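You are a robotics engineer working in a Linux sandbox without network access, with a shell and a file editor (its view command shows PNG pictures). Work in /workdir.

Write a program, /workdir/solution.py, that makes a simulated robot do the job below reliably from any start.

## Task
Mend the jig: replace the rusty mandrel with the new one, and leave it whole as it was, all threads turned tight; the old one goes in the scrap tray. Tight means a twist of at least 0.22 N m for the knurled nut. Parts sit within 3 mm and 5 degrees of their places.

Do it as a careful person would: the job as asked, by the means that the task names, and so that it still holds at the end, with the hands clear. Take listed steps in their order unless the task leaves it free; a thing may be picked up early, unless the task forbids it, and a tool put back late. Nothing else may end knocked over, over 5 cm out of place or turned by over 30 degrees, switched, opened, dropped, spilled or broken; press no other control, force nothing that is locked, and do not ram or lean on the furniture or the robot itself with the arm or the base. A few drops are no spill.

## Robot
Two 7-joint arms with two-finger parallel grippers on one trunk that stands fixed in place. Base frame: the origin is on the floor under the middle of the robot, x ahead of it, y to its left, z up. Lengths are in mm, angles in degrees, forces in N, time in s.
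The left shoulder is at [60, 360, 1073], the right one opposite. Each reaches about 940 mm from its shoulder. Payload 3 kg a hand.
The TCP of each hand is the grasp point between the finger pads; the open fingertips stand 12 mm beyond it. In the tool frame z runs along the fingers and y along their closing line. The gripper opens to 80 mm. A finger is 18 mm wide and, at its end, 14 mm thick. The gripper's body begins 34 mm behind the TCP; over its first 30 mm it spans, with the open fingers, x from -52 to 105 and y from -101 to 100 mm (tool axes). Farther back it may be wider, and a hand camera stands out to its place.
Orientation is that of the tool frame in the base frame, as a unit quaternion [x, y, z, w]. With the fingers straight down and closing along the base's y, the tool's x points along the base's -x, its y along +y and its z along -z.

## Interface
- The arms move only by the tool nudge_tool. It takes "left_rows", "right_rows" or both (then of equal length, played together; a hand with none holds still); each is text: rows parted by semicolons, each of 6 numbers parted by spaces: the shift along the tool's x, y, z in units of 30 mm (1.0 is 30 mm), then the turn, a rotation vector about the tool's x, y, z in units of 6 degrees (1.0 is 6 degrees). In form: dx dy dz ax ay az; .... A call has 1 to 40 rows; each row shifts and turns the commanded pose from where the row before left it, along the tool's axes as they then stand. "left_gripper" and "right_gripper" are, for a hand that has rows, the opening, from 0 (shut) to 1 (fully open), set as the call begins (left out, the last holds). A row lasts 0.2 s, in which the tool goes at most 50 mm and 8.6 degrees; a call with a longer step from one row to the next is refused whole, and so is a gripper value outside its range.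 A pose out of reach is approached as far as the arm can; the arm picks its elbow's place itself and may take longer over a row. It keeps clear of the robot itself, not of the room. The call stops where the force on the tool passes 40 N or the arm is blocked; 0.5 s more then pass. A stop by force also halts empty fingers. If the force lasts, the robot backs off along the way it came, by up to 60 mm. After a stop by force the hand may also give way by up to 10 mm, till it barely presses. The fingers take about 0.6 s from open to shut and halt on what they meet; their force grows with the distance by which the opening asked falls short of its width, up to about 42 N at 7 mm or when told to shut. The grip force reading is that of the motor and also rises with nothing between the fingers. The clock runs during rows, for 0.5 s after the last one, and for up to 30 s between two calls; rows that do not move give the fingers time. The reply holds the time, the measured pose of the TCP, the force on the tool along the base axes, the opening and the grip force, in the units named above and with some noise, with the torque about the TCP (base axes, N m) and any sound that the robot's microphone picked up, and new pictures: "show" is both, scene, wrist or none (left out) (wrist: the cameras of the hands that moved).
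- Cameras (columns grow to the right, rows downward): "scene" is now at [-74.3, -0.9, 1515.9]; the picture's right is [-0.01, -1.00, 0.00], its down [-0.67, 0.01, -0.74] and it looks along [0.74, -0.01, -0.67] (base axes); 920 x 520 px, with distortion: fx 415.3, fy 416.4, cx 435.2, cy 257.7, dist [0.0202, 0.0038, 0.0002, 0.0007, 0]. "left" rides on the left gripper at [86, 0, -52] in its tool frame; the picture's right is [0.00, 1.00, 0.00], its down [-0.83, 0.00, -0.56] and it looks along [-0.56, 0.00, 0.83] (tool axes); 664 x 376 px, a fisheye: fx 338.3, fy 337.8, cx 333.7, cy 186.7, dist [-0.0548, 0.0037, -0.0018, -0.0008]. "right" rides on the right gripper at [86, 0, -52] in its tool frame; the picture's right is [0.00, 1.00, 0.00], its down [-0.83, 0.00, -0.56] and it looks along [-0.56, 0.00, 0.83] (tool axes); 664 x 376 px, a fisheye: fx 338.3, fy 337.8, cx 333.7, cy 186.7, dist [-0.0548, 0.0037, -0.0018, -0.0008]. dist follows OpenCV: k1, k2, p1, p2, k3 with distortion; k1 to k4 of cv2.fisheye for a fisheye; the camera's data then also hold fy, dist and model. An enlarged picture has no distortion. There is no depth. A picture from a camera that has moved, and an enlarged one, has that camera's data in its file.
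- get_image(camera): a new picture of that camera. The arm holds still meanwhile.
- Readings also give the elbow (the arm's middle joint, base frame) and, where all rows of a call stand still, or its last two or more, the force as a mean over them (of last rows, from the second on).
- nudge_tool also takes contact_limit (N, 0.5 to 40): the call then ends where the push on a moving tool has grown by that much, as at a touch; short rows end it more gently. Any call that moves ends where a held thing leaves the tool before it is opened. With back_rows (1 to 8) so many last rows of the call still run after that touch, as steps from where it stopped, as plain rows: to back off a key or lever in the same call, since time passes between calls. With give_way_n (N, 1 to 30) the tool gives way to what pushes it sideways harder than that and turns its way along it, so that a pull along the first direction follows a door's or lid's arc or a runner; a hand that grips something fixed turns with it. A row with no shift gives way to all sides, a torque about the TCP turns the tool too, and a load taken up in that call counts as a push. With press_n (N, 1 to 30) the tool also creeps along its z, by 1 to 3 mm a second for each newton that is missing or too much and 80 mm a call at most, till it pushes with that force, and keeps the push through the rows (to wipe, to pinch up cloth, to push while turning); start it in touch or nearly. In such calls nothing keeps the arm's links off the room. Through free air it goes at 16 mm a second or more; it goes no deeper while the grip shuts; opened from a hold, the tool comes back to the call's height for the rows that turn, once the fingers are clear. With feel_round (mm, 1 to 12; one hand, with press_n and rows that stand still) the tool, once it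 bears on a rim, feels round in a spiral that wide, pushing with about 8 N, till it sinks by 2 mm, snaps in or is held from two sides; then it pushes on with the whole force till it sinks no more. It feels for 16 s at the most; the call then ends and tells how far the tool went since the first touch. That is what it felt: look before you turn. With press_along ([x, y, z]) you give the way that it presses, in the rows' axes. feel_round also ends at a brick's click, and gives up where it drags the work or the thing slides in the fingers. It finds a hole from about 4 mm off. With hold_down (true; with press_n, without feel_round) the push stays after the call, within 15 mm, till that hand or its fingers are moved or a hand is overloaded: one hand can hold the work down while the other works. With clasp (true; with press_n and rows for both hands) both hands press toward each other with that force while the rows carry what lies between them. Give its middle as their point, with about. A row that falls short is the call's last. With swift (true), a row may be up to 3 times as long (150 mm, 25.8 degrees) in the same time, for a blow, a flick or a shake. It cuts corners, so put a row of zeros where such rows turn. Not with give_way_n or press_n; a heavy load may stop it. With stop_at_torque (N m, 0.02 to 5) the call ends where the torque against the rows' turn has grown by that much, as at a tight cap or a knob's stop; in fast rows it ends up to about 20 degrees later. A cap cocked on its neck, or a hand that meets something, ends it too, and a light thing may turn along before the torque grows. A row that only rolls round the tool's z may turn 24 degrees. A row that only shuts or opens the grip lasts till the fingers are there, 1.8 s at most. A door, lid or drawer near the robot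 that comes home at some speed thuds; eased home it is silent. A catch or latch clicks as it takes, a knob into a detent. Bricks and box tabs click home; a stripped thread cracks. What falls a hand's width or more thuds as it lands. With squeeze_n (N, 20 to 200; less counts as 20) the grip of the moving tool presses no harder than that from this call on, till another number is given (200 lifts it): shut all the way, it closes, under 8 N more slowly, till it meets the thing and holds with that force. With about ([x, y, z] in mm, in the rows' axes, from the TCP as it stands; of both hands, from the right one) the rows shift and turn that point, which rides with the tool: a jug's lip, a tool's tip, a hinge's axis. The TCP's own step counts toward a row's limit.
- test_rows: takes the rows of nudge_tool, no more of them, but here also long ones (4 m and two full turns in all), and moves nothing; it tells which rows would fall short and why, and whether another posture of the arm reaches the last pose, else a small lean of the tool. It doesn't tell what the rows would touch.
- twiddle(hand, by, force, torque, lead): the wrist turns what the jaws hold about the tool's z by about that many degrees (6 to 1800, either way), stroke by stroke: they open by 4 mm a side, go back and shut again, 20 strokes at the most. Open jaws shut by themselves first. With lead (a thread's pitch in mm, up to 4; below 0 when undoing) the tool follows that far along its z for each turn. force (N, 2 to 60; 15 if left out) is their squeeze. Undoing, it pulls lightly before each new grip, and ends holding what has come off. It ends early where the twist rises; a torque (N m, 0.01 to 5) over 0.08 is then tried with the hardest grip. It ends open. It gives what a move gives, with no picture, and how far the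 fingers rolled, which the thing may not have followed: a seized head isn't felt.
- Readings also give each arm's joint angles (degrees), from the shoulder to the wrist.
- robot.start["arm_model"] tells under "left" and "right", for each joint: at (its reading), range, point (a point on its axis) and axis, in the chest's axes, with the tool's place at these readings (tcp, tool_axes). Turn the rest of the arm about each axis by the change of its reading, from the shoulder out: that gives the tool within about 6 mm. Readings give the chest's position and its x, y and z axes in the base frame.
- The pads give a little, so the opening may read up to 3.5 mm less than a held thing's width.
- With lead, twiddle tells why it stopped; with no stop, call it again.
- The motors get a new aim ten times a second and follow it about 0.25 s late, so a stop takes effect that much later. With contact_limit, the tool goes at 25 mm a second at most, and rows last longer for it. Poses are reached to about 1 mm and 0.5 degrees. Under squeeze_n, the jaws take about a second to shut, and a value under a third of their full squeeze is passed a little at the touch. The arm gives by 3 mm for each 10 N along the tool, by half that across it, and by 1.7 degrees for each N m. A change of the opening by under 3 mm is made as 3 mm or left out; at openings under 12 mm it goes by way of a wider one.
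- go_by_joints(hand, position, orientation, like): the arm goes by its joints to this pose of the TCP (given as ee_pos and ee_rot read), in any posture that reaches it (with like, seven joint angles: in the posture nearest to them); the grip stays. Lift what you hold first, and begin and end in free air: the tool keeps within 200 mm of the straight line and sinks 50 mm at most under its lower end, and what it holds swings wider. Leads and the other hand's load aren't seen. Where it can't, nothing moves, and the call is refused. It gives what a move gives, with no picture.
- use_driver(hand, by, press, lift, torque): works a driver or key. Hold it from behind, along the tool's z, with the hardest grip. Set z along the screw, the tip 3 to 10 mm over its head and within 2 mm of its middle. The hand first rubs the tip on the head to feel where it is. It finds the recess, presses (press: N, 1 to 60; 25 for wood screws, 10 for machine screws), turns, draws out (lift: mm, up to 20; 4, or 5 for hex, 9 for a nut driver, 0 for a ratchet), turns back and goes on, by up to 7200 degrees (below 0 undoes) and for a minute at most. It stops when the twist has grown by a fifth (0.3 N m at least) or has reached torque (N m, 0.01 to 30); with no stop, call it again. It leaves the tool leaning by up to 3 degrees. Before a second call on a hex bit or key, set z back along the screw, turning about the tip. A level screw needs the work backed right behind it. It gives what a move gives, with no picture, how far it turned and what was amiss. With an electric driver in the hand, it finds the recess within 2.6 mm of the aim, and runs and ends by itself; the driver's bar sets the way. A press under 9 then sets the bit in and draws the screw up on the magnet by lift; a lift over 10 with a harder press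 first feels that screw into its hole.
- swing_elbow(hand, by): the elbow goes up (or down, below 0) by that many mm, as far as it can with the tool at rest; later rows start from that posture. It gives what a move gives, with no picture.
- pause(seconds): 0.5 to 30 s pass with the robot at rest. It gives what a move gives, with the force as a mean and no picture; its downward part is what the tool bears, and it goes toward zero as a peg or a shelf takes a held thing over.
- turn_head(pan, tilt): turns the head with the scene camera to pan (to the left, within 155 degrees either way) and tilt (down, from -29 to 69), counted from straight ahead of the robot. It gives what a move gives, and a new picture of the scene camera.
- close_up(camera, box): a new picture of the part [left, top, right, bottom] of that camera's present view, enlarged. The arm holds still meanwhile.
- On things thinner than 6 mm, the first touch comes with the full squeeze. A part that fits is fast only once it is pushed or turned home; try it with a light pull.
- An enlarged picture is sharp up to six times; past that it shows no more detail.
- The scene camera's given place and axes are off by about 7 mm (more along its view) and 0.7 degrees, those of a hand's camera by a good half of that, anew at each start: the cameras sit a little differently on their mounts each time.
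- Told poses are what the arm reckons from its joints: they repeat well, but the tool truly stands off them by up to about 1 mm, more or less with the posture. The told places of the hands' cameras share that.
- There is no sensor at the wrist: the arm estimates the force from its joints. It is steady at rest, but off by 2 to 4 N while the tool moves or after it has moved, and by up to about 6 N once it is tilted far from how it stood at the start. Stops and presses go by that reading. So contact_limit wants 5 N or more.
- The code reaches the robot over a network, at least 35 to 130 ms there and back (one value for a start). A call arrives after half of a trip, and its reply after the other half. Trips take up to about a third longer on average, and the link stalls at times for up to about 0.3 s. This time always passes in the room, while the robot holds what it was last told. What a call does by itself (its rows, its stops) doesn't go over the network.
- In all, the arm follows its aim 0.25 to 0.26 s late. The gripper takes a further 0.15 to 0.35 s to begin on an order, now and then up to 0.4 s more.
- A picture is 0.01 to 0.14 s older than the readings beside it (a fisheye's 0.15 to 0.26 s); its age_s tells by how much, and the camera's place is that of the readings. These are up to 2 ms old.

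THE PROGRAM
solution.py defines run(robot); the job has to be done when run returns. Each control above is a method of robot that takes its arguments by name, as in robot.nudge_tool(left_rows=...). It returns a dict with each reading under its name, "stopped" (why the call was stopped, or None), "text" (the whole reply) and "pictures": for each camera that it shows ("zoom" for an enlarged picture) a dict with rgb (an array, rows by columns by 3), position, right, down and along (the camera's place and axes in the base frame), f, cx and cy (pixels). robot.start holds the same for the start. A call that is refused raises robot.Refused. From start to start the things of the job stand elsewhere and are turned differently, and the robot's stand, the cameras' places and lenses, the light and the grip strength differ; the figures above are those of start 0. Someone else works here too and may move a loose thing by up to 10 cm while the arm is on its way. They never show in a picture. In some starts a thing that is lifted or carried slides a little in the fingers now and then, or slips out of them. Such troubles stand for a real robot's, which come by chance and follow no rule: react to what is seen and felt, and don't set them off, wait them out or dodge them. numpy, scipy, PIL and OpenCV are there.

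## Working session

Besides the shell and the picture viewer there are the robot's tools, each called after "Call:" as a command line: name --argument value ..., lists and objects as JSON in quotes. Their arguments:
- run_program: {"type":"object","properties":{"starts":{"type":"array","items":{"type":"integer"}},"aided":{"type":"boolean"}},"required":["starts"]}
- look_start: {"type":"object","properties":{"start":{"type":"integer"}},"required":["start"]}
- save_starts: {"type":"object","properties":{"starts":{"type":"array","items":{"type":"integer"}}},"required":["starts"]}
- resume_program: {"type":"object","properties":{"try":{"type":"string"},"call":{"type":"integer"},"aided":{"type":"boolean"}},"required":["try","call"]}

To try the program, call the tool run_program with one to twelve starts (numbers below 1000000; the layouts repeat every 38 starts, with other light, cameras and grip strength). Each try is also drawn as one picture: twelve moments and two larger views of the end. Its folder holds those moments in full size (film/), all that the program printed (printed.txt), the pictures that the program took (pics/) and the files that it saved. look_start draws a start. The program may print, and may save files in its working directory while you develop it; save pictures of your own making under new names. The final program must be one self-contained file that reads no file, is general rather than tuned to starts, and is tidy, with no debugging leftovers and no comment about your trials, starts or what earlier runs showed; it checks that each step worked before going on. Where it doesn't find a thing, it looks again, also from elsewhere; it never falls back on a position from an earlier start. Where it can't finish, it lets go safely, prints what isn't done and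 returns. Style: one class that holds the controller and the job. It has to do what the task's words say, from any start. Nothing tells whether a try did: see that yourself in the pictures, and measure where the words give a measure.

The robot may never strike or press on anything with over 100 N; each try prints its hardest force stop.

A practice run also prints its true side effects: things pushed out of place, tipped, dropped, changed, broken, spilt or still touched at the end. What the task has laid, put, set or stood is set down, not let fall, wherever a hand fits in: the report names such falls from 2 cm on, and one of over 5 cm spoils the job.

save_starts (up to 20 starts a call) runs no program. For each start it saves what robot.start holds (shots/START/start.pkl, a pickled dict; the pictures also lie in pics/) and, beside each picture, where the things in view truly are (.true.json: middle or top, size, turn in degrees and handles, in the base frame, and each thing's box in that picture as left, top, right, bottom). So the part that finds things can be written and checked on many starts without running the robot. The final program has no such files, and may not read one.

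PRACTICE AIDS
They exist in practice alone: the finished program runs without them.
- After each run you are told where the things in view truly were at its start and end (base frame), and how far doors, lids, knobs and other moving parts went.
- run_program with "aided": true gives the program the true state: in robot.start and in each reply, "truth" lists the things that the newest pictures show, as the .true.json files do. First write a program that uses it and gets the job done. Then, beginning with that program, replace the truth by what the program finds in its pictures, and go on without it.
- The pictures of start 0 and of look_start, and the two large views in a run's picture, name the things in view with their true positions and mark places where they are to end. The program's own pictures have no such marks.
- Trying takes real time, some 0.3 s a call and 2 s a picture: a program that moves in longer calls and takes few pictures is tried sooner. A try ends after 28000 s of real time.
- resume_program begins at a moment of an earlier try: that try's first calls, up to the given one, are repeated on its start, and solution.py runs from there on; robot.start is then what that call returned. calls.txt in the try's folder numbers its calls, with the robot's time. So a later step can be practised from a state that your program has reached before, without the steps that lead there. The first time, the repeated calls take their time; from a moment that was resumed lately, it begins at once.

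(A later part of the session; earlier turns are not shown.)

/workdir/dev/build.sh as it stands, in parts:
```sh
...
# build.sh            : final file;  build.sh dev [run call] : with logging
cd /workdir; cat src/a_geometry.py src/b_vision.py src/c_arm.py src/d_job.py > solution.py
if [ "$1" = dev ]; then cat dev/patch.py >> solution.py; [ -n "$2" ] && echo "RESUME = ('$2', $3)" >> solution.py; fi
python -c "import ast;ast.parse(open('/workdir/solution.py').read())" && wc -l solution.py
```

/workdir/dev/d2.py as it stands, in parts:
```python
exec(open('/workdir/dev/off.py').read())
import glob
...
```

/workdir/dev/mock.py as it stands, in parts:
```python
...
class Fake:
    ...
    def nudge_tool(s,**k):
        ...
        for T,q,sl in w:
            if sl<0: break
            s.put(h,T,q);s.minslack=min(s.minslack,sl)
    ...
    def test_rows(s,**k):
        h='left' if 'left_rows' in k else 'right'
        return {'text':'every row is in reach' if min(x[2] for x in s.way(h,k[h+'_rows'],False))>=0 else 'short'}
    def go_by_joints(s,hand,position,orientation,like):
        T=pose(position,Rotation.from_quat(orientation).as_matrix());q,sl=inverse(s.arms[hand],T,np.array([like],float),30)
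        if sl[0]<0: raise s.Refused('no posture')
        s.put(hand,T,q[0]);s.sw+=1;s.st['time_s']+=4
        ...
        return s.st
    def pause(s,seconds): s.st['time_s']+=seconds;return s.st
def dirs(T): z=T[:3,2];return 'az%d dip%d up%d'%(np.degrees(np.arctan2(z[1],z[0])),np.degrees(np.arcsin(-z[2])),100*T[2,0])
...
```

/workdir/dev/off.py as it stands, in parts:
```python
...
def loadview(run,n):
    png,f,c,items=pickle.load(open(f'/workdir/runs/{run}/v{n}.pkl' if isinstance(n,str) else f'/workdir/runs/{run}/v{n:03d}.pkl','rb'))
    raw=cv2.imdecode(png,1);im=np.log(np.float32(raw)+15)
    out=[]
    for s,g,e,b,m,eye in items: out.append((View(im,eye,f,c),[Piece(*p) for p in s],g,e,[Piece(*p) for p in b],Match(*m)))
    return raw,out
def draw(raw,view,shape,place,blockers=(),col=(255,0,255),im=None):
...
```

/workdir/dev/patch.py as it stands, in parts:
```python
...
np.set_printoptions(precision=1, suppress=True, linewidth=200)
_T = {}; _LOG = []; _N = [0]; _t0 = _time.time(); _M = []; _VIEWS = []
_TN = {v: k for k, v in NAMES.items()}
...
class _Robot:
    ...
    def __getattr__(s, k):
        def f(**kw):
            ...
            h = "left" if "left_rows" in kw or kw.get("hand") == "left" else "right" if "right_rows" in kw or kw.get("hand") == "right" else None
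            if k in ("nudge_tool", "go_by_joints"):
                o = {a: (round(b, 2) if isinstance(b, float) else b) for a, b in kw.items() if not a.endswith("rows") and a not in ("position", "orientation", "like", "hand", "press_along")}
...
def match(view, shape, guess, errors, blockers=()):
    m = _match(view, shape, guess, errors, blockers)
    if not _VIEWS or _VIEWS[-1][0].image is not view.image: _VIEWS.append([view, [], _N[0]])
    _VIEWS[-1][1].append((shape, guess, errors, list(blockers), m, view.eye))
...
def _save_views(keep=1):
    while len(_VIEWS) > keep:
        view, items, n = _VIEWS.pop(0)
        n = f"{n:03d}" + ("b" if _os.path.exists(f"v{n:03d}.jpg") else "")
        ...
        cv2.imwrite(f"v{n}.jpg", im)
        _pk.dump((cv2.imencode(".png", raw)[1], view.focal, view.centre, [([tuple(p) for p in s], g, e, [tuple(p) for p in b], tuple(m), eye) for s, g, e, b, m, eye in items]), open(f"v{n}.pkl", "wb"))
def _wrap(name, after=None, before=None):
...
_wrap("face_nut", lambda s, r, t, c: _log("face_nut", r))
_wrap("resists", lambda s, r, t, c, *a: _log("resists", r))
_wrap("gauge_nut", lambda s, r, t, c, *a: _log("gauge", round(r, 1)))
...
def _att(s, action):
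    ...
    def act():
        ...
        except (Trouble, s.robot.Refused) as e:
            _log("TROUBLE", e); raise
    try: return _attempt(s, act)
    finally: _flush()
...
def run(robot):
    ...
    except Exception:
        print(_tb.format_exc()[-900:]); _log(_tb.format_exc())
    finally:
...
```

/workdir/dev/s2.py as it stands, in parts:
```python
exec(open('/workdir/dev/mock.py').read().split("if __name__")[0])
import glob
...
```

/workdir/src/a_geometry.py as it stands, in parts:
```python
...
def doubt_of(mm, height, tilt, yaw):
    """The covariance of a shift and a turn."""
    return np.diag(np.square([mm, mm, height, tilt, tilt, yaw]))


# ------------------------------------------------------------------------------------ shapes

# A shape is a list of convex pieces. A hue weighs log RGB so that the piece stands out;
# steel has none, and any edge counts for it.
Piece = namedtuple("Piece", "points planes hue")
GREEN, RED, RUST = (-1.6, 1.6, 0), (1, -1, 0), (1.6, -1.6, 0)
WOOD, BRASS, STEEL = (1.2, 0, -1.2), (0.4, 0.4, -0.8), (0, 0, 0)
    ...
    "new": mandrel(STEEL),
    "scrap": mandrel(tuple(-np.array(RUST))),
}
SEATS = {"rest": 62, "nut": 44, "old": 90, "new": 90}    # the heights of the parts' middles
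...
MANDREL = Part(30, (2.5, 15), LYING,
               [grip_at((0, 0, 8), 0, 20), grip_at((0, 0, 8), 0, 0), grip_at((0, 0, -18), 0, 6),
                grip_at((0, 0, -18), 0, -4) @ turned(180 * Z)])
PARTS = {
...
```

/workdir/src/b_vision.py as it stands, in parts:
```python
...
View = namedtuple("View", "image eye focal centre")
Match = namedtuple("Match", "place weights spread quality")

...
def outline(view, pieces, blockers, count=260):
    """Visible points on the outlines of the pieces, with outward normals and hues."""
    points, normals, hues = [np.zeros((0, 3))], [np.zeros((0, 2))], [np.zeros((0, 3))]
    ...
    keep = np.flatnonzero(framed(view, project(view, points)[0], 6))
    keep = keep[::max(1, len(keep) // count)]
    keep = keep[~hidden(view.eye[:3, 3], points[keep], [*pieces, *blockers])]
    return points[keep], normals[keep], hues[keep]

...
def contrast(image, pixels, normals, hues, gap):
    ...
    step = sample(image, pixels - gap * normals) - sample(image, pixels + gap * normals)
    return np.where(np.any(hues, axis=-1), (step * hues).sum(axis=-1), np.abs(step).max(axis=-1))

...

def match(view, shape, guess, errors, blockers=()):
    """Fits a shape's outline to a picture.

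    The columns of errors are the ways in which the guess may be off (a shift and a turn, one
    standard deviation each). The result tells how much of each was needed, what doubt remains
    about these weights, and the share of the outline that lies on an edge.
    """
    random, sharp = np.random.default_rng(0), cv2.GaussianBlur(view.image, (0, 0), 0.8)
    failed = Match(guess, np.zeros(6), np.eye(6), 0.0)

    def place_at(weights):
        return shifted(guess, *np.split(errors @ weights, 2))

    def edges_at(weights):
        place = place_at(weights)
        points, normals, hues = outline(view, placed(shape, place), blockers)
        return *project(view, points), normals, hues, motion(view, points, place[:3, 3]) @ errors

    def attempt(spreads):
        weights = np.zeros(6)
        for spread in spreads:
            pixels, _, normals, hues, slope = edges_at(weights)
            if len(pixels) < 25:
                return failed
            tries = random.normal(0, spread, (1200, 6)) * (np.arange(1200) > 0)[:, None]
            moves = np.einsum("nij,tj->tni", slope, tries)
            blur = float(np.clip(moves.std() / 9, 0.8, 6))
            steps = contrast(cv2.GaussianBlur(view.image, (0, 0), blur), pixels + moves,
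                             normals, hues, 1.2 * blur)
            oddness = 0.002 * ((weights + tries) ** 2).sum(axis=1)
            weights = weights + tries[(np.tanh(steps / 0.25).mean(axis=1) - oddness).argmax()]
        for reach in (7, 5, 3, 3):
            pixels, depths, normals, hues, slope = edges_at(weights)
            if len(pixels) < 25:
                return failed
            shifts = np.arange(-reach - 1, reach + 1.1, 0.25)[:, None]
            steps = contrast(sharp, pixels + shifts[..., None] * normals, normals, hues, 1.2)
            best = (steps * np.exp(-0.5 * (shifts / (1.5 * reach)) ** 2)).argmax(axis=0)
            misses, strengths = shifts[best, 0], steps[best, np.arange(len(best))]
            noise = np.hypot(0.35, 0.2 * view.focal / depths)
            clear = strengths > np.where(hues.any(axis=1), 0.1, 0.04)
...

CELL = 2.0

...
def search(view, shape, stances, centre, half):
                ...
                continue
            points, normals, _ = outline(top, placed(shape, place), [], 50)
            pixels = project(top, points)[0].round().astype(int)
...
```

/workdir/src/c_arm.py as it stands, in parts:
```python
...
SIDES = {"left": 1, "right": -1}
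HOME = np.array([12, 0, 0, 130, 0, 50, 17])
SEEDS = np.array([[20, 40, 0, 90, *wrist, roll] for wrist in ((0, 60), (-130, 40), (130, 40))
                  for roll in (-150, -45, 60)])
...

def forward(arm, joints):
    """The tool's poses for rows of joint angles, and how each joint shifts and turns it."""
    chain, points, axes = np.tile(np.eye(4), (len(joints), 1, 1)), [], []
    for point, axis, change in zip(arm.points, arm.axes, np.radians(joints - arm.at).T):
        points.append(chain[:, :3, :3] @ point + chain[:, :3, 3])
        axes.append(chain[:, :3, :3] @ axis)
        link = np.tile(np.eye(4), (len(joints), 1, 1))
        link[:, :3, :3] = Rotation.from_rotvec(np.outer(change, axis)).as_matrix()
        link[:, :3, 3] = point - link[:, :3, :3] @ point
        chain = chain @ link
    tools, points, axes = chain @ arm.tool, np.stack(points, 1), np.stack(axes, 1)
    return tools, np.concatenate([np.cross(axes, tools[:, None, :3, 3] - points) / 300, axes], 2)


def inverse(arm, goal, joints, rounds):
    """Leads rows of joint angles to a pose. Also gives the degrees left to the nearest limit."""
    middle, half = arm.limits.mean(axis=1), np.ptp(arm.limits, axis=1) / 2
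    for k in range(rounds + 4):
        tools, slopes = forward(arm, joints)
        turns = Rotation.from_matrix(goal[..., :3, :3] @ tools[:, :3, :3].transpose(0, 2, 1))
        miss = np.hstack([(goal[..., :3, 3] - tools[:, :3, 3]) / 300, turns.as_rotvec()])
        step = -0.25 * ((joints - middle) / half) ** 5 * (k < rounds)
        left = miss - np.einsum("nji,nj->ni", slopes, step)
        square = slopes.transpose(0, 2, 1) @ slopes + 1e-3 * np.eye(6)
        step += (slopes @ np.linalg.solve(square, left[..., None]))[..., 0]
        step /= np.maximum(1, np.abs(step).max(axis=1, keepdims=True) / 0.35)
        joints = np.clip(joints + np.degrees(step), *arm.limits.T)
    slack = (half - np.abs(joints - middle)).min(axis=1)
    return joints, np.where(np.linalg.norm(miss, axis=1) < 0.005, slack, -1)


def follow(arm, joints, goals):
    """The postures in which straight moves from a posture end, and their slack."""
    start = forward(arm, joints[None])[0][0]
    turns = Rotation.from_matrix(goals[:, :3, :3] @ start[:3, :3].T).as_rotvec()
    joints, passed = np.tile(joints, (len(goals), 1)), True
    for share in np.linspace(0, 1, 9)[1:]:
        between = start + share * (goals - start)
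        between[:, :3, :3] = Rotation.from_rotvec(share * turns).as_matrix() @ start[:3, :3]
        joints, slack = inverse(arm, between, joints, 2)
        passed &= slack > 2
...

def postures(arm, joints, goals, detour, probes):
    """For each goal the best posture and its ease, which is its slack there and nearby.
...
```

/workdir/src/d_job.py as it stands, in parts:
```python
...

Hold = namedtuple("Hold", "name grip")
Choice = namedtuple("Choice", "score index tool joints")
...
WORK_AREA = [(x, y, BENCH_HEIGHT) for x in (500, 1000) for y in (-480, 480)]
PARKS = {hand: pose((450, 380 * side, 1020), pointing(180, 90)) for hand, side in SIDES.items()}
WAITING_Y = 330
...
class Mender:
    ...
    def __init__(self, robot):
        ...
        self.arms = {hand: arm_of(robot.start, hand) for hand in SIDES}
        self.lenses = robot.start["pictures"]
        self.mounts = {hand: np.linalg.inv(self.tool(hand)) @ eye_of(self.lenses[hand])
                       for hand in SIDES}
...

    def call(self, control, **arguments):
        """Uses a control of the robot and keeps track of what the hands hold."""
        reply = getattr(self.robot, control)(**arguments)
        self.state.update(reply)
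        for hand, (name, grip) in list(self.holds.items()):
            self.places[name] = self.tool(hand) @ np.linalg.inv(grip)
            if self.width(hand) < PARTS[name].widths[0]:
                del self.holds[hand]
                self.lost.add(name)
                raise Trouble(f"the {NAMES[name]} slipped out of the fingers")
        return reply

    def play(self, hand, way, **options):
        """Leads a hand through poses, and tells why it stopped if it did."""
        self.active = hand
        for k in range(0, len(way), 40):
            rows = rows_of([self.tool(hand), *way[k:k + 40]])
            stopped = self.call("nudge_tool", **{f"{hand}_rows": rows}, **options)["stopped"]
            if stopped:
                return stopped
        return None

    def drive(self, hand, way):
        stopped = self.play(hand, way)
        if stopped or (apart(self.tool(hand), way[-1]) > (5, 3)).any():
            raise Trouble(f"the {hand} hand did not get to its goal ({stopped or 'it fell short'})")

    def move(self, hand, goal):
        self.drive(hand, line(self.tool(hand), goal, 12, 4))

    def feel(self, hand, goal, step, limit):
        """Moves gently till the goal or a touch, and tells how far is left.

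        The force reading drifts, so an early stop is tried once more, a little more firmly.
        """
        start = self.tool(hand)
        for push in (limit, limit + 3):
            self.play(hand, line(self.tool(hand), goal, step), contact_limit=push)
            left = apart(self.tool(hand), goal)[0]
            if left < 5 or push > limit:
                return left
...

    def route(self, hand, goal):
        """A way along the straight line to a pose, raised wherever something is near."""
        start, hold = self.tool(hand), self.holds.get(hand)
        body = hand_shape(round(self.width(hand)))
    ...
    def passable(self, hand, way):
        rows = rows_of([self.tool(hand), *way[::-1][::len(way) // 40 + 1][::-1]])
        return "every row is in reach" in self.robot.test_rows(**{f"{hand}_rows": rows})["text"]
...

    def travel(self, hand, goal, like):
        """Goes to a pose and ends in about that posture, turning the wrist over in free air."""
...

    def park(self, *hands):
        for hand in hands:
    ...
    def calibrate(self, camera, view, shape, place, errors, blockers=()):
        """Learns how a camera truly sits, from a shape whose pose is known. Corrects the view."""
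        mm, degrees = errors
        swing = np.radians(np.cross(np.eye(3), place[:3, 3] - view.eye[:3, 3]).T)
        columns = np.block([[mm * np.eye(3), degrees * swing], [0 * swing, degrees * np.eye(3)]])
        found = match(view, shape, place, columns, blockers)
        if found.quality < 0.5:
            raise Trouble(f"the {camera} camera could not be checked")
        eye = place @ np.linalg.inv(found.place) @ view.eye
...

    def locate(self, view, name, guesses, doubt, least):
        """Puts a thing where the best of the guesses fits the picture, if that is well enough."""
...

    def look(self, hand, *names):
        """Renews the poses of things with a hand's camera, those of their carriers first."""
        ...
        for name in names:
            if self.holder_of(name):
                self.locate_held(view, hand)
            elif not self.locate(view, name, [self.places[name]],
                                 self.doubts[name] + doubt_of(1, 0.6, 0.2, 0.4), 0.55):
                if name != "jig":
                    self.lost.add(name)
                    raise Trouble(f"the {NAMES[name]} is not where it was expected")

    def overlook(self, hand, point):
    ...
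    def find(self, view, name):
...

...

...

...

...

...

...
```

View /workdir/tmp_a.png

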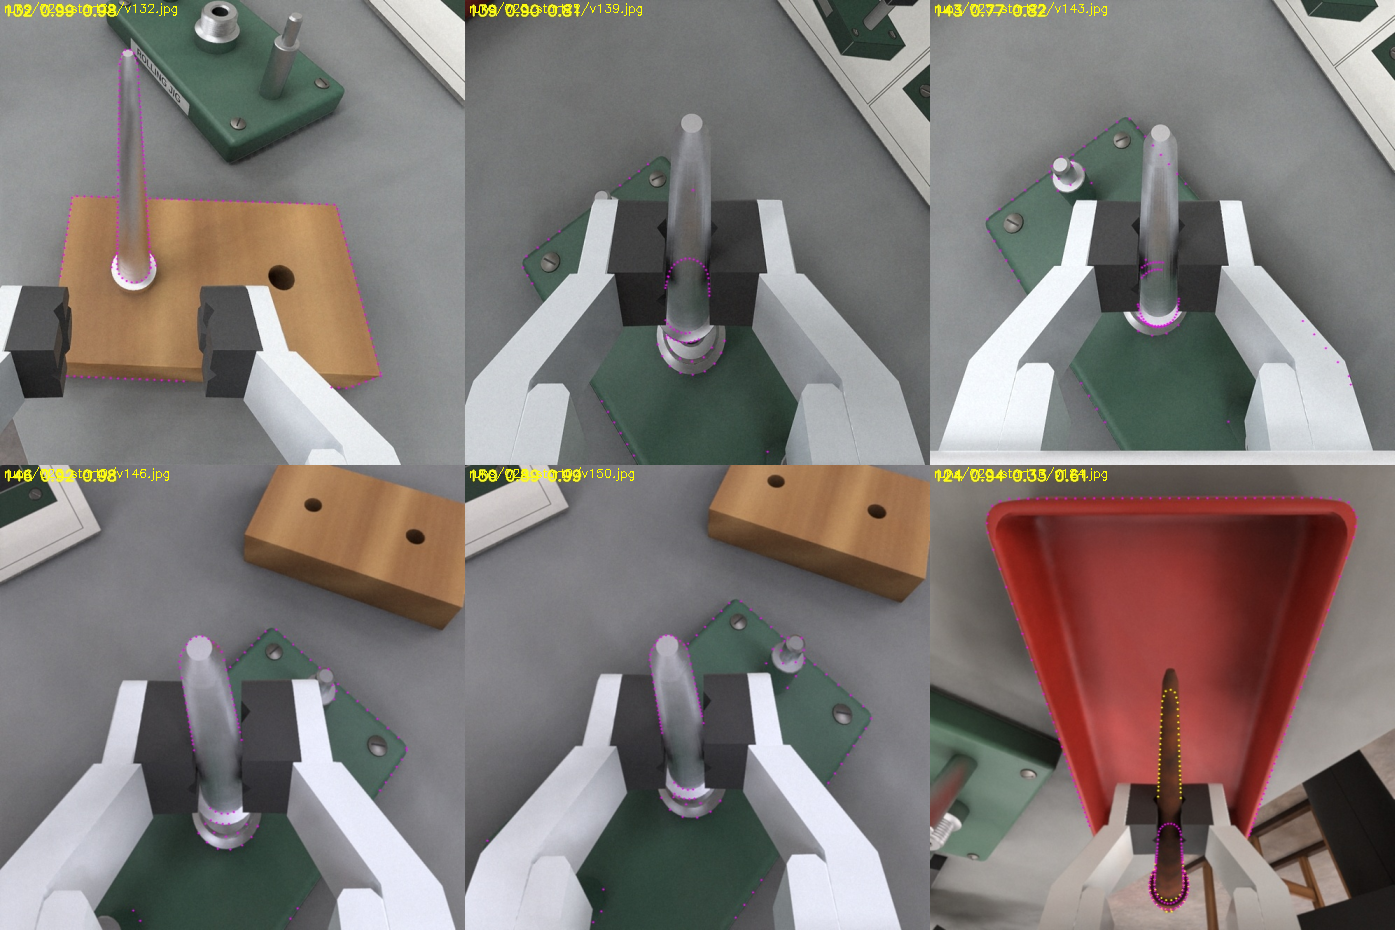

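```bash
cd /workdir; python - <<'EOF'
import re
def sub(f,a,b):
    s=open(f).read(); assert s.count(a)==1,(f,a,s.count(a)); open(f,'w').write(s.replace(a,b))
A='src/a_geometry.py';B='src/b_vision.py'
sub(A,'GREEN, RED, RUST = (-1.6, 1.6, 0), (1, -1, 0), (1.6, -1.6, 0)','GREEN, RED, RUST = (-1.6, 1.6, 0), (1, -1, 0), (0.35, -0.35, -0.7)')
sub(A,'''    "scrap": mandrel(tuple(-np.array(RUST))),
''','')
sub(A,'''    return np.diag(np.square([mm, mm, height, tilt, tilt, yaw]))
''','''    return np.diag(np.square([mm, mm, height, tilt, tilt, yaw]))


def moves_about(pivot, axes, place):
    """Columns that tell how unit shifts along axes, and turns about them at a pivot, move a pose."""
    swing = np.radians(np.cross(axes.T, place[:3, 3] - pivot).T)
    return np.block([[axes, swing], [0 * axes, axes]])
''')
sub(B,'Match = namedtuple("Match", "place weights spread quality")','Match = namedtuple("Match", "place doubt quality score")')
sub(B,'''    """Visible points on the outlines of the pieces, with outward normals and hues."""''','''    """Visible points on the outlines of the pieces, outward normals, hues and the length in px."""''')
sub(B,'''    keep = keep[::max(1, len(keep) // count)]
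    keep = keep[~hidden(view.eye[:3, 3], points[keep], [*pieces, *blockers])]
    return points[keep], normals[keep], hues[keep]''','''    stride = max(1, len(keep) // count)
    keep = keep[::stride][~hidden(view.eye[:3, 3], points[keep[::stride]], [*pieces, *blockers])]
    return points[keep], normals[keep], hues[keep], 1.5 * stride * len(keep)''')
sub(B,'points, normals, _ = outline(top,','points, normals, *_ = outline(top,')
sub(B,'''    return np.where(np.any(hues, axis=-1), (step * hues).sum(axis=-1), np.abs(step).max(axis=-1))''',
'''    return np.where(np.any(hues, axis=-1), (step * hues).sum(axis=-1), 2 * np.abs(step).max(axis=-1))''')
s=open(B).read();i=s.index('def match(');j=s.index('CELL = 2.0')
s=s[:i]+'''def match(view, shape, guess, errors, blockers=()):
    """Fits a shape's outline to a picture.

    The columns of errors are the ways in which the guess may be off (a shift and a turn, one
    standard deviation each). The quality is the share of the outline that lies on an edge. The
    score is for choosing among fits: it also counts the outline's length and a fit's oddness.
    """
    random, failed = np.random.default_rng(0), Match(guess, errors @ errors.T, 0.0, 0.0)
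    blurred = functools.cache(lambda blur: cv2.GaussianBlur(view.image, (0, 0), blur))

    def edges_at(weights):
        place = shifted(guess, *np.split(errors @ weights, 2))
        points, normals, hues, length = outline(view, placed(shape, place), blockers)
        slope = motion(view, points, place[:3, 3]) @ errors
        return *project(view, points), normals, hues, slope, length

    def jump(weights, spread):
        pixels, _, normals, hues, slope, _ = edges_at(weights)
        if len(pixels) < 25:
            return weights
        tries = random.normal(0, spread, (1000, 6)) * (np.arange(1000) > 0)[:, None]
        moves = (tries @ slope.reshape(-1, 6).T).reshape(1000, -1, 2)
        blur = float(np.clip(np.round(moves.std() / 9), 0.8, 6))
        steps = contrast(blurred(blur), pixels + moves, normals, hues, 1.2 * blur)
        sizes = (pixels + moves).std(axis=1).sum(axis=1) / pixels.std(axis=0).sum()
        scores = np.tanh(steps / 0.25).mean(axis=1) * np.minimum(1, sizes) ** 0.5
        return weights + tries[(scores - 0.003 * ((weights + tries) ** 2).sum(axis=1)).argmax()]

    def settle(weights):
        for reach in (7, 5, 3, 3):
            pixels, depths, normals, hues, slope, length = edges_at(weights)
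            if len(pixels) < 25:
                return failed
            shifts = np.arange(-reach - 1, reach + 1.1, 0.25)[:, None]
            steps = contrast(blurred(0.8), pixels + shifts[..., None] * normals, normals, hues, 1.2)
            best = (steps * np.exp(-0.5 * (shifts / (1.5 * reach)) ** 2)).argmax(axis=0)
            misses, strengths = shifts[best, 0], steps[best, np.arange(len(best))]
            noise, clear = np.hypot(0.35, 0.2 * view.focal / depths), strengths > 0.09
            rows, change = np.einsum("ni,nij->nj", normals, slope), np.zeros(6)
            for _ in range(4):
                left = (misses - rows @ change) / noise
                trust = clear * np.tanh(strengths / 0.2) / (1 + (left / 1.5) ** 2) / noise ** 2
                trust *= min(1, 50 / len(pixels))
                spread = np.linalg.inv(rows.T @ (trust[:, None] * rows) + np.eye(6))
                change = spread @ (rows.T @ (trust * misses) - weights)
            weights = weights + change
        quality = np.mean(clear & (np.abs(left) < 2.5))
        score = length * (quality - 0.35) * np.exp(-weights @ weights / 100)
        return Match(shifted(guess, *np.split(errors @ weights, 2)), errors @ spread @ errors.T,
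                     quality, score)

    best = failed
    for k, spreads in enumerate([(0.4, 0.15), (1.2, 0.5, 0.2, 0.1), *[(2, 1, 0.4, 0.15)] * 3]):
        found = settle(functools.reduce(jump, spreads, np.zeros(6)))
        best = max(best, found, key=lambda found: found.score)
        if k and best.quality > 0.85:
            break
    return best


'''+s[j:]
open(B,'w').write(s)
O='dev/off.py'
sub(O,'Match(*m)))','m))')
EOF
cat > dev/d3.py <<'EOF'
exec(open('/workdir/dev/off.py').read())
import re
def held_errors(tool,place,s1,s2,sw):
    ax=np.column_stack([np.cross(tool[:3,1],place[:3,2]),tool[:3,1],place[:3,2]])
    return moves_about(apply(tool,3*Z),ax,place)*(s2,0.4,s1,0.5,sw,0.5)
run='025_start22';m=restore(run,123);log=open(f'/workdir/runs/{run}/log.txt').read()
raw,it=loadview(run,139);v0=it[1][0];rel=np.linalg.inv(v0.eye)@it[1][2]
cam=m.mounts['right']@m.fixes['right'];ims=[]
for n in (139,143,150,157,164,171,178,185,192,199,206,213):
    raw,it=loadview(run,n);v,s,g,e,b,old=it[1];g=v.eye@rel;tool=v.eye@np.linalg.inv(cam)
    t=time.time();fs=[match(v,SHAPES['new'],g,held_errors(tool,g,*p),b) for p in ((1.5,1.5,1.2),(7,3,7))];f=max(fs,key=lambda f:f.score)
    tr=re.search(rf'^{n} .*locate new.*\] \[ *([\d.]+) +([-\d.]+) +([\d.]+) *\] tilt.*err \[ *([-\d.]+) +([-\d.]+) +([-\d.]+) *\] true yaw \S+ tilt (\d+)',log,re.M)
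    x=np.array(tr.groups(),float);true=x[:3]-x[3:6]
    print(n,[(round(f.quality,2),round(f.score)) for f in fs],f.place[:3,3]-true,'tilt %.1f true %d'%(np.degrees(np.arccos(f.place[2,2])),x[6]),'%.1fs'%(time.time()-t))
    ims.append(cv2.resize(draw(raw,v,s,f.place,b),None,fx=.5,fy=.5,interpolation=cv2.INTER_AREA))
cv2.imwrite('/workdir/tmp_a.png',np.vstack([np.hstack(ims[k:k+4]) for k in (0,4,8)]))
EOF
OMP_NUM_THREADS=1 python dev/d3.py
```

```text
139 [(np.float64(0.88), 226), (np.float64(0.86), 219)] [-0.8 -2.8  1.7] tilt 1.2 true 1 0.3s
143 [(np.float64(0.99), 230), (np.float64(0.99), 236)] [ 1.5 -0.8  3.3] tilt 6.5 true 7 0.3s
150 [(np.float64(0.92), 218), (np.float64(1.0), 274)] [ 1.3 -0.6  2.6] tilt 10.3 true 11 0.4s
157 [(np.float64(0.88), 191), (np.float64(0.97), 289)] [ 0.8 -1.3  2.9] tilt 11.2 true 13 0.4s
164 [(np.float64(0.87), 210), (np.float64(0.94), 301)] [-0.1 -1.6  2.9] tilt 10.0 true 13 0.3s
171 [(np.float64(0.91), 247), (np.float64(0.89), 312)] [ 0.1 -2.3  3. ] tilt 11.0 true 14 0.4s
178 [(np.float64(0.79), 186), (np.float64(0.94), 360)] [ 0.1 -2.2  3. ] tilt 11.2 true 15 0.7s
185 [(np.float64(0.79), 188), (np.float64(0.73), 288)] [ 0.2 -1.2  1.4] tilt 15.0 true 15 1.0s
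192 [(np.float64(0.77), 170), (np.float64(0.93), 338)] [-2.6 -5.9  1.8] tilt 8.8 true 18 1.0s
199 [(np.float64(0.74), 165), (np.float64(0.86), 331)] [-5.9 -7.5  3.3] tilt 6.5 true 20 1.0s
206 [(np.float64(0.76), 173), (np.float64(0.88), 305)] [-5.6 -9.5 -3. ] tilt 7.4 true 23 1.0s
213 [(np.float64(0.75), 163), (np.float64(0.93), 340)] [ -6.5 -10.1   1. ] tilt 5.1 true 23 0.9s
```

```bash
cd /workdir; python - <<'EOF'
import re
def sub(f,a,b):
    s=open(f).read(); assert s.count(a)==1,(f,a,s.count(a)); open(f,'w').write(s.replace(a,b))
def cut(f,a,b,new):
    s=open(f).read(); assert s.count(a)==1,(f,a,s.count(a)); i=s.index(a);j=s.index(b,i+1); open(f,'w').write(s[:i]+new+s[j:])
A='src/a_geometry.py';C='src/c_arm.py';D='src/d_job.py'
sub(A,'''[grip_at((0, 0, 8), 0, 20), grip_at((0, 0, 8), 0, 0), grip_at((0, 0, -18), 0, 6),
                grip_at((0, 0, -18), 0, -4) @ turned(180 * Z)])''','''[grip_at((0, 0, 8), 0, 5), grip_at((0, 0, 8), 0, 16), grip_at((0, 0, -18), 0, 6),
                grip_at((0, 0, -18), 0, -4) @ turned(180 * Z)])''')
cut(C,'def forward(','def postures(','''def forward(arm, joints):
    """For rows of joint angles: the tool's poses, the joints' effects on it, the elbow's heights."""
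    chain, points, axes = np.tile(np.eye(4), (len(joints), 1, 1)), [], []
    for point, axis, change in zip(arm.points, arm.axes, np.radians(joints - arm.at).T):
        points.append(chain[:, :3, :3] @ point + chain[:, :3, 3])
        axes.append(chain[:, :3, :3] @ axis)
        link = np.tile(np.eye(4), (len(joints), 1, 1))
        link[:, :3, :3] = Rotation.from_rotvec(np.outer(change, axis)).as_matrix()
        link[:, :3, 3] = point - link[:, :3, :3] @ point
        chain = chain @ link
    tools, points, axes = chain @ arm.tool, np.stack(points, 1), np.stack(axes, 1)
    slopes = np.concatenate([np.cross(axes, tools[:, None, :3, 3] - points) / 300, axes], 2)
    return tools, slopes, points[:, 3, 2]


def inverse(arm, goal, joints, rounds):
    """Leads rows of joint angles to a pose, and gives the degrees left to the nearest limit.

    The shoulder and the wrist count as at a limit where they are straight.
    """
    low, high = np.maximum(arm.limits[:, 0], LEAST_BENDS), arm.limits[:, 1]
    for k in range(rounds + 4):
        tools, slopes, _ = forward(arm, joints)
        turns = Rotation.from_matrix(goal[..., :3, :3] @ tools[:, :3, :3].transpose(0, 2, 1))
        miss = np.hstack([(goal[..., :3, 3] - tools[:, :3, 3]) / 300, turns.as_rotvec()])
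        push = np.exp(np.minimum(0, low - joints) / 18) - np.exp((joints - high) / 18)
        step = (0.6 * push - 0.002 * joints * (np.arange(7) == 2)) * (k < rounds)
        left = miss - np.einsum("nji,nj->ni", slopes, step)
        square = slopes.transpose(0, 2, 1) @ slopes + 1e-3 * np.eye(6)
        step += (slopes @ np.linalg.solve(square, left[..., None]))[..., 0]
        step /= np.maximum(1, np.abs(step).max(axis=1, keepdims=True) / 0.35)
        joints = np.clip(joints + np.degrees(step), *arm.limits.T)
    slack = np.minimum(joints - low, high - joints).min(axis=1)
    return joints, np.where(np.linalg.norm(miss, axis=1) < 0.005, slack, -np.inf)


def follow(arm, joints, goals):
    """The postures in which straight moves from a posture end, and their slack."""
    start = forward(arm, joints[None])[0][0]
    turns = Rotation.from_matrix(goals[:, :3, :3] @ start[:3, :3].T).as_rotvec()
    joints, passed = np.tile(joints, (len(goals), 1)), True
    for share in np.linspace(0, 1, 9)[1:]:
        between = start + share * (goals - start)
        between[:, :3, :3] = Rotation.from_rotvec(share * turns).as_matrix() @ start[:3, :3]
        joints, slack = inverse(arm, between, joints, 2)
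        passed &= slack > 2
    return joints, np.where(passed, slack, -np.inf)


''')
sub(C,'''HOME = np.array([12, 0, 0, 130, 0, 50, 17])
''','''HOME = np.array([0, 10, 0, 115, 0, 55, 0])
LEAST_BENDS = np.array([-np.inf, -12, -np.inf, 0, -np.inf, 3, -np.inf])
''')
sub(D,'pose((450, 380 * side, 1020)','pose((620, 380 * side, 1020)')
sub(D,'Hold = namedtuple("Hold", "name grip")','Hold = namedtuple("Hold", "name grip first")     # the tool in the part\'s frame, now and at first')
sub(D,'''        self.lenses = robot.start["pictures"]
''','''        self.aims = {hand: self.tool(hand) for hand in SIDES}      # the commanded poses
        self.lenses = robot.start["pictures"]
''')
cut(D,'    def call(self','    def route(','''    def call(self, control, **arguments):
        """Uses a control of the robot and keeps track of what the hands hold."""
        reply = getattr(self.robot, control)(**arguments)
        self.state.update(reply)
        if reply["stopped"] or "press_n" in arguments:
            self.aims[self.active] = self.tool(self.active)
        for hand, (name, grip, _) in list(self.holds.items()):
            self.places[name] = self.tool(hand) @ np.linalg.inv(grip)
            if self.width(hand) < PARTS[name].widths[0]:
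                del self.holds[hand]
                self.lost.add(name)
                raise Trouble(f"the {NAMES[name]} slipped out of the fingers")
        return reply

    def play(self, hand, way, **options):
        """Leads a hand through poses, and tells why it stopped if it did."""
        self.active = hand
        for k in range(0, len(way), 40):
            rows = rows_of([self.aims[hand], *way[k:k + 40]])
            self.aims[hand] = way[k:k + 40][-1]
            stopped = self.call("nudge_tool", **{f"{hand}_rows": rows}, **options)["stopped"]
            if stopped:
                return stopped
        return None

    def drive(self, hand, way):
        """Leads a hand through free air, and sees that it gets there."""
        for _ in range(2):
            stopped = self.play(hand, way)
            if not stopped and (apart(self.tool(hand), way[-1]) < (3, 2)).all():
                return
            self.aims[hand] = self.tool(hand)
            if stopped or apart(self.tool(hand), way[-1])[0] > 30:
                break
            way = line(self.aims[hand], way[-1], 6, 3)
        raise Trouble(f"the {hand} hand did not get to its goal ({stopped or 'it fell short'})")

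    def move(self, hand, goal):
        self.drive(hand, line(self.aims[hand], goal, 12, 4))

    def feel(self, hand, goal, step, limit, enough):
        """Moves gently till the goal or a touch, and tells whether it came near enough.

        The force reading drifts, so an early stop is tried once more, a little more firmly.
        """
        start = self.aims[hand]
        for push in (limit, limit + 3):
            self.play(hand, line(self.aims[hand], goal, step), contact_limit=push)
            if apart(self.tool(hand), goal)[0] < enough:
                return True
            self.play(hand, line(self.tool(hand), start, 2)[:1])
        return False

    def spread(self, hand, opening):
        self.play(hand, [self.aims[hand]], **{f"{hand}_gripper": min(1, opening / 80)})

    def lift_elbow(self, hand):
        """Brings the elbow back up, for it sinks as the arm works and straightens the wrist."""
        arm, joints = self.arms[hand], self.joints(hand)[None]
        better = inverse(arm, forward(arm, joints)[0], joints, 30)[0]
        rise = float(forward(arm, better)[2][0] - forward(arm, joints)[2][0])
        if rise > 15:
            self.call("swing_elbow", hand=hand, by=rise)

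''')
sub(D,'''        start, hold = self.tool(hand), self.holds.get(hand)''','''        start, hold = self.aims[hand], self.holds.get(hand)''')
sub(D,'rows = rows_of([self.tool(hand), *way[::-1]','rows = rows_of([self.aims[hand], *way[::-1]')
cut(D,'    def travel(','    def park(','''    def swing(self, hand, goal, like):
        """Changes to the posture that suits a goal, by short hops of the joints high in the air."""
        arm = self.arms[hand]
        self.drive(hand, self.route(hand, self.drawn_in(hand, self.aims[hand], 660, 300)))
        change = follow(arm, like, self.drawn_in(hand, goal, 660, 300)[None])[0] - self.joints(hand)
        hops = int(np.abs(change).max() / 70) + 1
        between = self.joints(hand) + change * np.arange(1, hops + 1)[:, None] / hops
        for tool, joints in zip(forward(arm, between)[0], between):
            tool[2, 3] = max(tool[2, 3], self.bench_level() + 300)
            self.call("go_by_joints", hand=hand, position=tool[:3, 3].tolist(), like=joints.tolist(),
                      orientation=Rotation.from_matrix(tool[:3, :3]).as_quat().tolist())
            self.aims[hand] = self.tool(hand) if self.state["stopped"] else tool

    def travel(self, hand, goal, like):
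        """Goes to a pose and ends in about that posture."""
        ends, slack = follow(self.arms[hand], self.joints(hand), goal[None])
        way = self.route(hand, goal)
        if slack[0] < 0 or np.abs(ends[0] - like).max() > 90 or not self.passable(hand, way):
            self.swing(hand, goal, like)
            way = self.route(hand, goal)
            if not self.passable(hand, way):
                raise Trouble(f"the {hand} arm can't reach its goal")
        self.drive(hand, way)
        self.lift_elbow(hand)

''')
cut(D,'        mm, degrees = errors\n','        if found.quality < 0.5:','''        found = match(view, shape, place,
                      moves_about(view.eye[:3, 3], np.eye(3), place) * np.repeat(errors, 3), blockers)
''')
cut(D,'    def locate(self','    def look(','''    def locate(self, view, name, guesses, least):
        """Puts a thing where it best fits the picture. A guess is a pose and its errors."""
        blockers = self.blockers(name)
        fits = [match(view, SHAPES[name], *guess, blockers) for guess in guesses]
        fits = [found for found in fits if found.quality > least and self.vacant(name, found.place)]
        if not fits:
            return False
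        place, self.doubts[name], *_ = max(fits, key=lambda found: found.score)
        if name in self.places and name not in PARTS:
            place = nearest(alike(name, place), self.places[name])
            for rider in [rider for rider in self.places if self.carrier(rider) == name]:
                self.places[rider] = place @ self.within(name, self.places[rider])
        self.places[name] = place
        self.lost.discard(name)
        return True

    def vacant(self, name, place):
        """Whether a mandrel can be at a place, without being the other one."""
        twin = {"old": "new", "new": "old"}.get(name)
        return twin not in self.others() or (apart(place, self.places[twin])[0] > 25
                                             or place[:3, 2] @ self.places[twin][:3, 2] < 0.9)

    def locate_held(self, view, hand):
        """Sees how a part sits in the fingers, where it may have slid or swung."""
        hold, tool, guesses = self.holds[hand], self.tool(hand), []
        for grip, out, down, swing in ((hold.grip, 1.5, 1.5, 1.2), (hold.first, 4, 7, 6)):
            place = tool @ np.linalg.inv(grip)
            axes = np.column_stack([np.cross(tool[:3, 1], place[:3, 2]), tool[:3, 1], place[:3, 2]])
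            guesses.append((place, moves_about(apply(tool, 3 * Z), axes, place)
                            * (out, 0.5, down, 0.5, swing, 0.5)))
        if not self.locate(view, hold.name, guesses, 0.5):
            raise Trouble(f"the {NAMES[hold.name]} can't be made out in the fingers")
        self.holds[hand] = hold._replace(grip=self.within(hold.name, tool))

''')
sub(D,'''            if self.holder_of(name):
                self.locate_held(view, hand)
            elif not self.locate(view, name, [self.places[name]],
                                 self.doubts[name] + doubt_of(1, 0.6, 0.2, 0.4), 0.55):
                if name != "jig":
                    self.lost.add(name)
                    raise Trouble(f"the {NAMES[name]} is not where it was expected")
''','''            errors = np.linalg.cholesky(self.doubts[name] + doubt_of(1, 0.6, 0.2, 0.4))
            if self.holder_of(name):
                self.locate_held(view, hand)
            elif not self.locate(view, name, [(self.places[name], errors)], 0.55) and name != "jig":
                self.lost.add(name)
                raise Trouble(f"the {NAMES[name]} is not where it was expected")
''')
cut(D,'        def in_sight(places):','    def views(','''        def tried(places, errors, least):
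            guesses = []
            for place in places:
                dots = apply(place, SKINS[name][::5])
                if np.mean(framed(view, project(view, dots)[0], 0)
                           & ~hidden(view.eye[:3, 3], dots, self.blockers(name))) > 0.4:
                    guesses.append((place, np.sqrt(errors)))
            return self.locate(view, name, guesses, least)

        def anywhere():
            centre = self.places.get(name, self.places["jig"])[:3, 3] * (1, 1, 0)
            stances = [turned(yaw * Z) @ stance for stance in STANCES[name]
                       for yaw in yaws_of(name, stance)]
            return search(view, SHAPES[name], stances, centre + self.bench_level() * Z,
                          260 if name in self.places else 480)

        if name in PARTS:
            found = (tried(self.niches(name), doubt_of(1.5, 2, 1.5, 3), 0.55)
                     or tried(anywhere(), doubt_of(7, 7, 9, 6), 0.68))
        else:
            found = tried(anywhere(), doubt_of(5, 0.7, 0.3, 3), 0.68)
        if found:
            sway = apart(self.places[name], view.eye)[0] / 300
            self.doubts[name] += doubt_of(sway, 0.3, 0.1, sway / 3)

''')
sub(D,'found = max(fits, key=lambda found: found.quality, default=None)\n            if found and found.quality > 0.5:','found = max(fits, key=lambda found: found.score, default=None)\n            if found and found.quality > 0.5:')
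sub(D,'change = apart(self.tool(hand), front())[0]','change = apart(self.aims[hand], front())[0]')
sub(D,'''        if self.feel(hand, tool, 3, 8) > 4:''','''        if not self.feel(hand, tool, 3, 8, 4):''')
sub(D,'self.play(hand, line(self.tool(hand), self.tool(hand) @ pose(-STANDOFF * Z), 9))','self.play(hand, line(self.aims[hand], self.aims[hand] @ pose(-STANDOFF * Z), 9))')
sub(D,'''        self.places[name], self.doubts[name] = place, doubt_of(3, 2, 2, 3)
''','''        self.places[name] = place
        fitted = self.carrier(name) == "jig"
        self.doubts[name] = doubt_of(0.3, 1, 0.4, 0.3) if fitted else doubt_of(3, 2, 2, 3)
''')
sub(D,'self.holds[pick.hand] = Hold(name, self.within(name, tool))','self.holds[pick.hand] = Hold(name, *[self.within(name, tool)] * 2)')
sub(D,'if self.feel(hand, shifted(put.tool, -5 * Z), 1.5, 6) > 11:','if not self.feel(hand, shifted(put.tool, -5 * Z), 1.5, 7, 9):')
sub(D,'if self.feel(hand, self.aim(hand, seat, height), 5, 7) > 4:','if not self.feel(hand, self.aim(hand, seat, height), 5, 7, 4):')
sub(D,'if self.feel(hand, arc[0], 3, 8) > 4:','if not self.feel(hand, arc[0], 3, 8, 4):')
sub(D,'''            self.spread(hand, PARTS["nut"].opening)
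        self.move(hand, arc[0])
        self.move(hand, arc[0] @ pose(-STANDOFF * Z))''','''            self.spread(hand, PARTS["nut"].opening)
        self.play(hand, line(self.aims[hand], arc[0], 12, 4))
        self.move(hand, arc[0] @ pose(-STANDOFF * Z))''')
sub(D,'            self.move(hand, arc[::sense][0])\n','            self.play(hand, line(self.aims[hand], arc[::sense][0], 12, 4))\n')
cut(D,'        cycle = [self.fingertips(','    def gauge_nut','''        cycle = [self.fingertips(azimuth, press, sense * left) for press, left in (
            (3, 14), (3, 14), (3, 7), (3, -4), (3, -14), (-4, -14), (-4, 0), (-4, 14))]
        self.spread(hand, 0)
        for done in range(0, count, 5):
            self.move(hand, cycle[-1])
            if self.play(hand, cycle * min(5, count - done)):
                self.move(hand, self.aims[hand] @ pose(-8 * Z))
        self.move(hand, self.nut_grip(azimuth) @ pose(-STANDOFF * Z))
        self.lift_elbow(hand)

    def resists(self, hand, azimuth):
        """Whether the nut stands a drag along its knurl that is well over the torque asked."""
        self.spread(hand, 0)
        self.move(hand, self.fingertips(azimuth, -4, -8))
        self.call("pause", seconds=0.5)
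        free, press = np.array(self.state[f"{hand}_contact_force"]), 7
        for left in (-8, *range(-8, 20, 3)):
            goal = self.fingertips(azimuth, press, left)
            self.play(hand, line(self.aims[hand], goal, 2) + [goal] * 2)
            force = free - self.state[f"{hand}_contact_force"]
            push, drag = force @ heading(azimuth), force @ heading(azimuth + 90)
            if drag > TIGHT_DRAG:
                break
            press += np.clip((25 - push) / 4, -3, 3)
        self.play(hand, line(self.aims[hand], self.tool(hand) @ pose(-8 * Z), 5))
        self.move(hand, self.nut_grip(azimuth) @ pose(-STANDOFF * Z))
        return drag > TIGHT_DRAG

''')
sub(D,'''                if self.feel(hand, shifted(self.tool(hand), 10 * Z), 2, 7) < 3:
                    self.holds[hand] = Hold("nut", PARTS["nut"].grips[0])''','''                if self.feel(hand, shifted(self.tool(hand), 10 * Z), 2, 10, 4):
                    self.holds[hand] = Hold("nut", *PARTS["nut"].grips[:1] * 2)''')
sub(D,'round(2.5 * left) + 5)','round(3 * left) + 4)');sub(D,'round(2.5 * left) + 6)','round(3 * left) + 5)')
sub(D,'if self.feel(hand, shifted(self.aim(hand, seat, -2), hop), 1.5, 6) < 10:','if self.feel(hand, shifted(self.aim(hand, seat, -2), hop), 1.5, 6, 10):')
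sub(D,'if self.feel(hand, self.aim(hand, seat, -2), 1.5, 6) > 12:','if not self.feel(hand, self.aim(hand, seat, -2), 1.5, 6, 12):')
sub(D,'self.play(hand, [self.tool(hand)] * 2, press_n','self.play(hand, [self.aims[hand]] * 2, press_n')
sub(D,'''            if not self.locate(view, name, [self.places[name]], doubt_of(2, 0.5, 0.5, 1), 0.35):''','''            if not self.locate(view, name, [(self.places[name], np.sqrt(doubt_of(2, 1, 1, 1)))], 0.35):''')
sub(D,'for name, _ in list(self.holds.values()):','for name, *_ in list(self.holds.values()):')
P='dev/patch.py'
sub(P,'''tuple(m), eye) for s, g, e, b, m, eye in items]), open''','''tuple(m), eye) for s, g, e, b, m, eye in items], info), open''')
sub(P,'view, items, n = _VIEWS.pop(0)','view, items, n, info = _VIEWS.pop(0)')
sub(P,'_VIEWS.append([view, [], _N[0]])','_VIEWS.append([view, [], _N[0], dict(truth={k: v[0] for k, v in _T.items() if v[1] == _N[0]}, tools={h: _M[0].tool(h) for h in SIDES}, holds={h: tuple(v) for h, v in _M[0].holds.items()})])')
sub(P,'view, name, guesses, doubt, least):','view, name, guesses, least):')
sub(P,'''            _log("TROUBLE", e); raise
''','''            _log("TROUBLE", e); _TR.append(e)
            if len(_TR) >= _MAXTR: raise RuntimeError("too many troubles")
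            raise
''')
sub(P,'_T = {}; _LOG = []','_TR = []; _MAXTR = 3; _T = {}; _LOG = []')
sub(P,'if k in ("nudge_tool", "go_by_joints"):','if k in ("nudge_tool", "go_by_joints", "swing_elbow"):')
sub(P,'''        print(_tb.format_exc()[-900:])''','''        print(_tb.format_exc()[-500:] if len(_TR) < _MAXTR else "dev stop")''')
sub(P,'''_wrap("resists"''','''def _limit(s, *a):
    _TR2.append(1)
    if len(_TR2) > 3: _TR.extend([0] * 9); raise RuntimeError("too many tightenings")
_TR2 = []
_wrap("resists", None, _limit)
_wrap("resists"''')
sub('dev/off.py','png,f,c,items=pickle','png,f,c,items,*info=pickle');sub('dev/off.py','    return raw,out','    loadview.info=info[0] if info else None\n    return raw,out')
M='dev/mock.py'
sub(M,"    def pause(s,seconds)","""    def swing_elbow(s,hand,by):
        q=np.array(s.st[hand+'_joint angles'],float)[None];s.put(hand,s.T(hand),inverse(s.arms[hand],s.T(hand),q,30)[0][0]);return s.st
    def pause(s,seconds)""")
sub(M,"if sl<0: break","if sl<-99: break");sub(M,"False))>=0 else","False))>=-99 else");sub(M,"if sl[0]<0: raise","if sl[0]<-99: raise")
EOF
dev/build.sh dev; (OMP_NUM_THREADS=1 python dev/mock.py 0 2 9 & OMP_NUM_THREADS=1 python dev/mock.py 16 22 23; wait)
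```

```text
1638 solution.py
16 357s cpu 10s sw 4 slack -9 looks 27: rest l az-90 dip68 up-37 -> [  4 186] az-90 dip68 up-37 | nut l -8 nut l az-8 dip20 up93 old r az0 dip5 up99 -> [ -77 -135] az125 dip81 up-15 | new r az-30 dip5 up99 -> [0 0]  | -> [0 0]  | nut l -6 rest l az-90 dip68 up-37 -> [0 0] az-90 dip68 up-37 | 
0 392s cpu 11s sw 6 slack 7 looks 31: rest l az-90 dip68 up-37 -> [-124 -182] az-89 dip67 up-37 | nut l -8 nut l az-8 dip20 up93 old r az0 dip5 up99 -> [-156   90] az90 dip81 up-15 | new r az-55 dip16 up96 -> [0 0]  | -> [0 0]  | nut l -6 old l az89 dip81 up-15 -> [ 10 203] az34 dip81 up-15 | rest l az-90 dip68 up-37 -> [0 0] az-89 dip68 up-37 | 
22 401s cpu 13s sw 5 slack 15 looks 31: rest r az89 dip68 up-37 -> [  36 -196] az90 dip68 up-37 | nut l -10 nut l az-10 dip20 up93 old r az-10 dip5 up99 -> [-140  140] az75 dip81 up-15 | new r az-24 dip5 up99 -> [0 0]  | -> [0 0]  | nut l -8 old l az75 dip81 up-15 -> [-27 289] az12 dip81 up-15 | rest r az89 dip68 up-37 -> [0 0] az89 dip68 up-37 | 
2 413s cpu 13s sw 5 slack -4 looks 31: rest r az89 dip68 up-37 -> [  84 -182] az90 dip68 up-37 | nut l -6 nut l az-6 dip20 up93 old r az0 dip5 up99 -> [-92 106] az-179 dip81 up-15 | new r az-10 dip5 up99 -> [0 0]  | -> [0 0]  | nut l -6 old l az180 dip81 up-15 -> [ 32 280] az-178 dip81 up-15 | rest r az89 dip68 up-37 -> [0 0] az89 dip67 up-37 | 
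9 400s cpu 9s sw 6 slack 6 looks 31: rest l az-90 dip68 up-37 -> [ 20 140] az0 dip67 up-37 | nut l -8 nut l az-8 dip20 up93 old r az-10 dip5 up99 -> [-140  156] az75 dip81 up-15 | new r az35 dip16 up96 -> [0 0]  | -> [0 0]  | nut l -8 old l az75 dip81 up-15 -> [ 31 279] az16 dip81 up-15 | rest r az0 dip68 up-37 -> [0 0] az90 dip68 up-37 | 
23 386s cpu 11s sw 7 slack -1 looks 27: rest r az89 dip68 up-37 -> [  84 -180] az90 dip68 up-37 | nut l -8 nut l az-8 dip20 up93 old r az-19 dip5 up99 -> [-30 153] az-3 dip81 up-15 | new r az35 dip5 up99 -> [0 0]  | -> [0 0]  | nut l -8 rest r az89 dip68 up-37 -> [0 0] az89 dip68 up-37 | 
```

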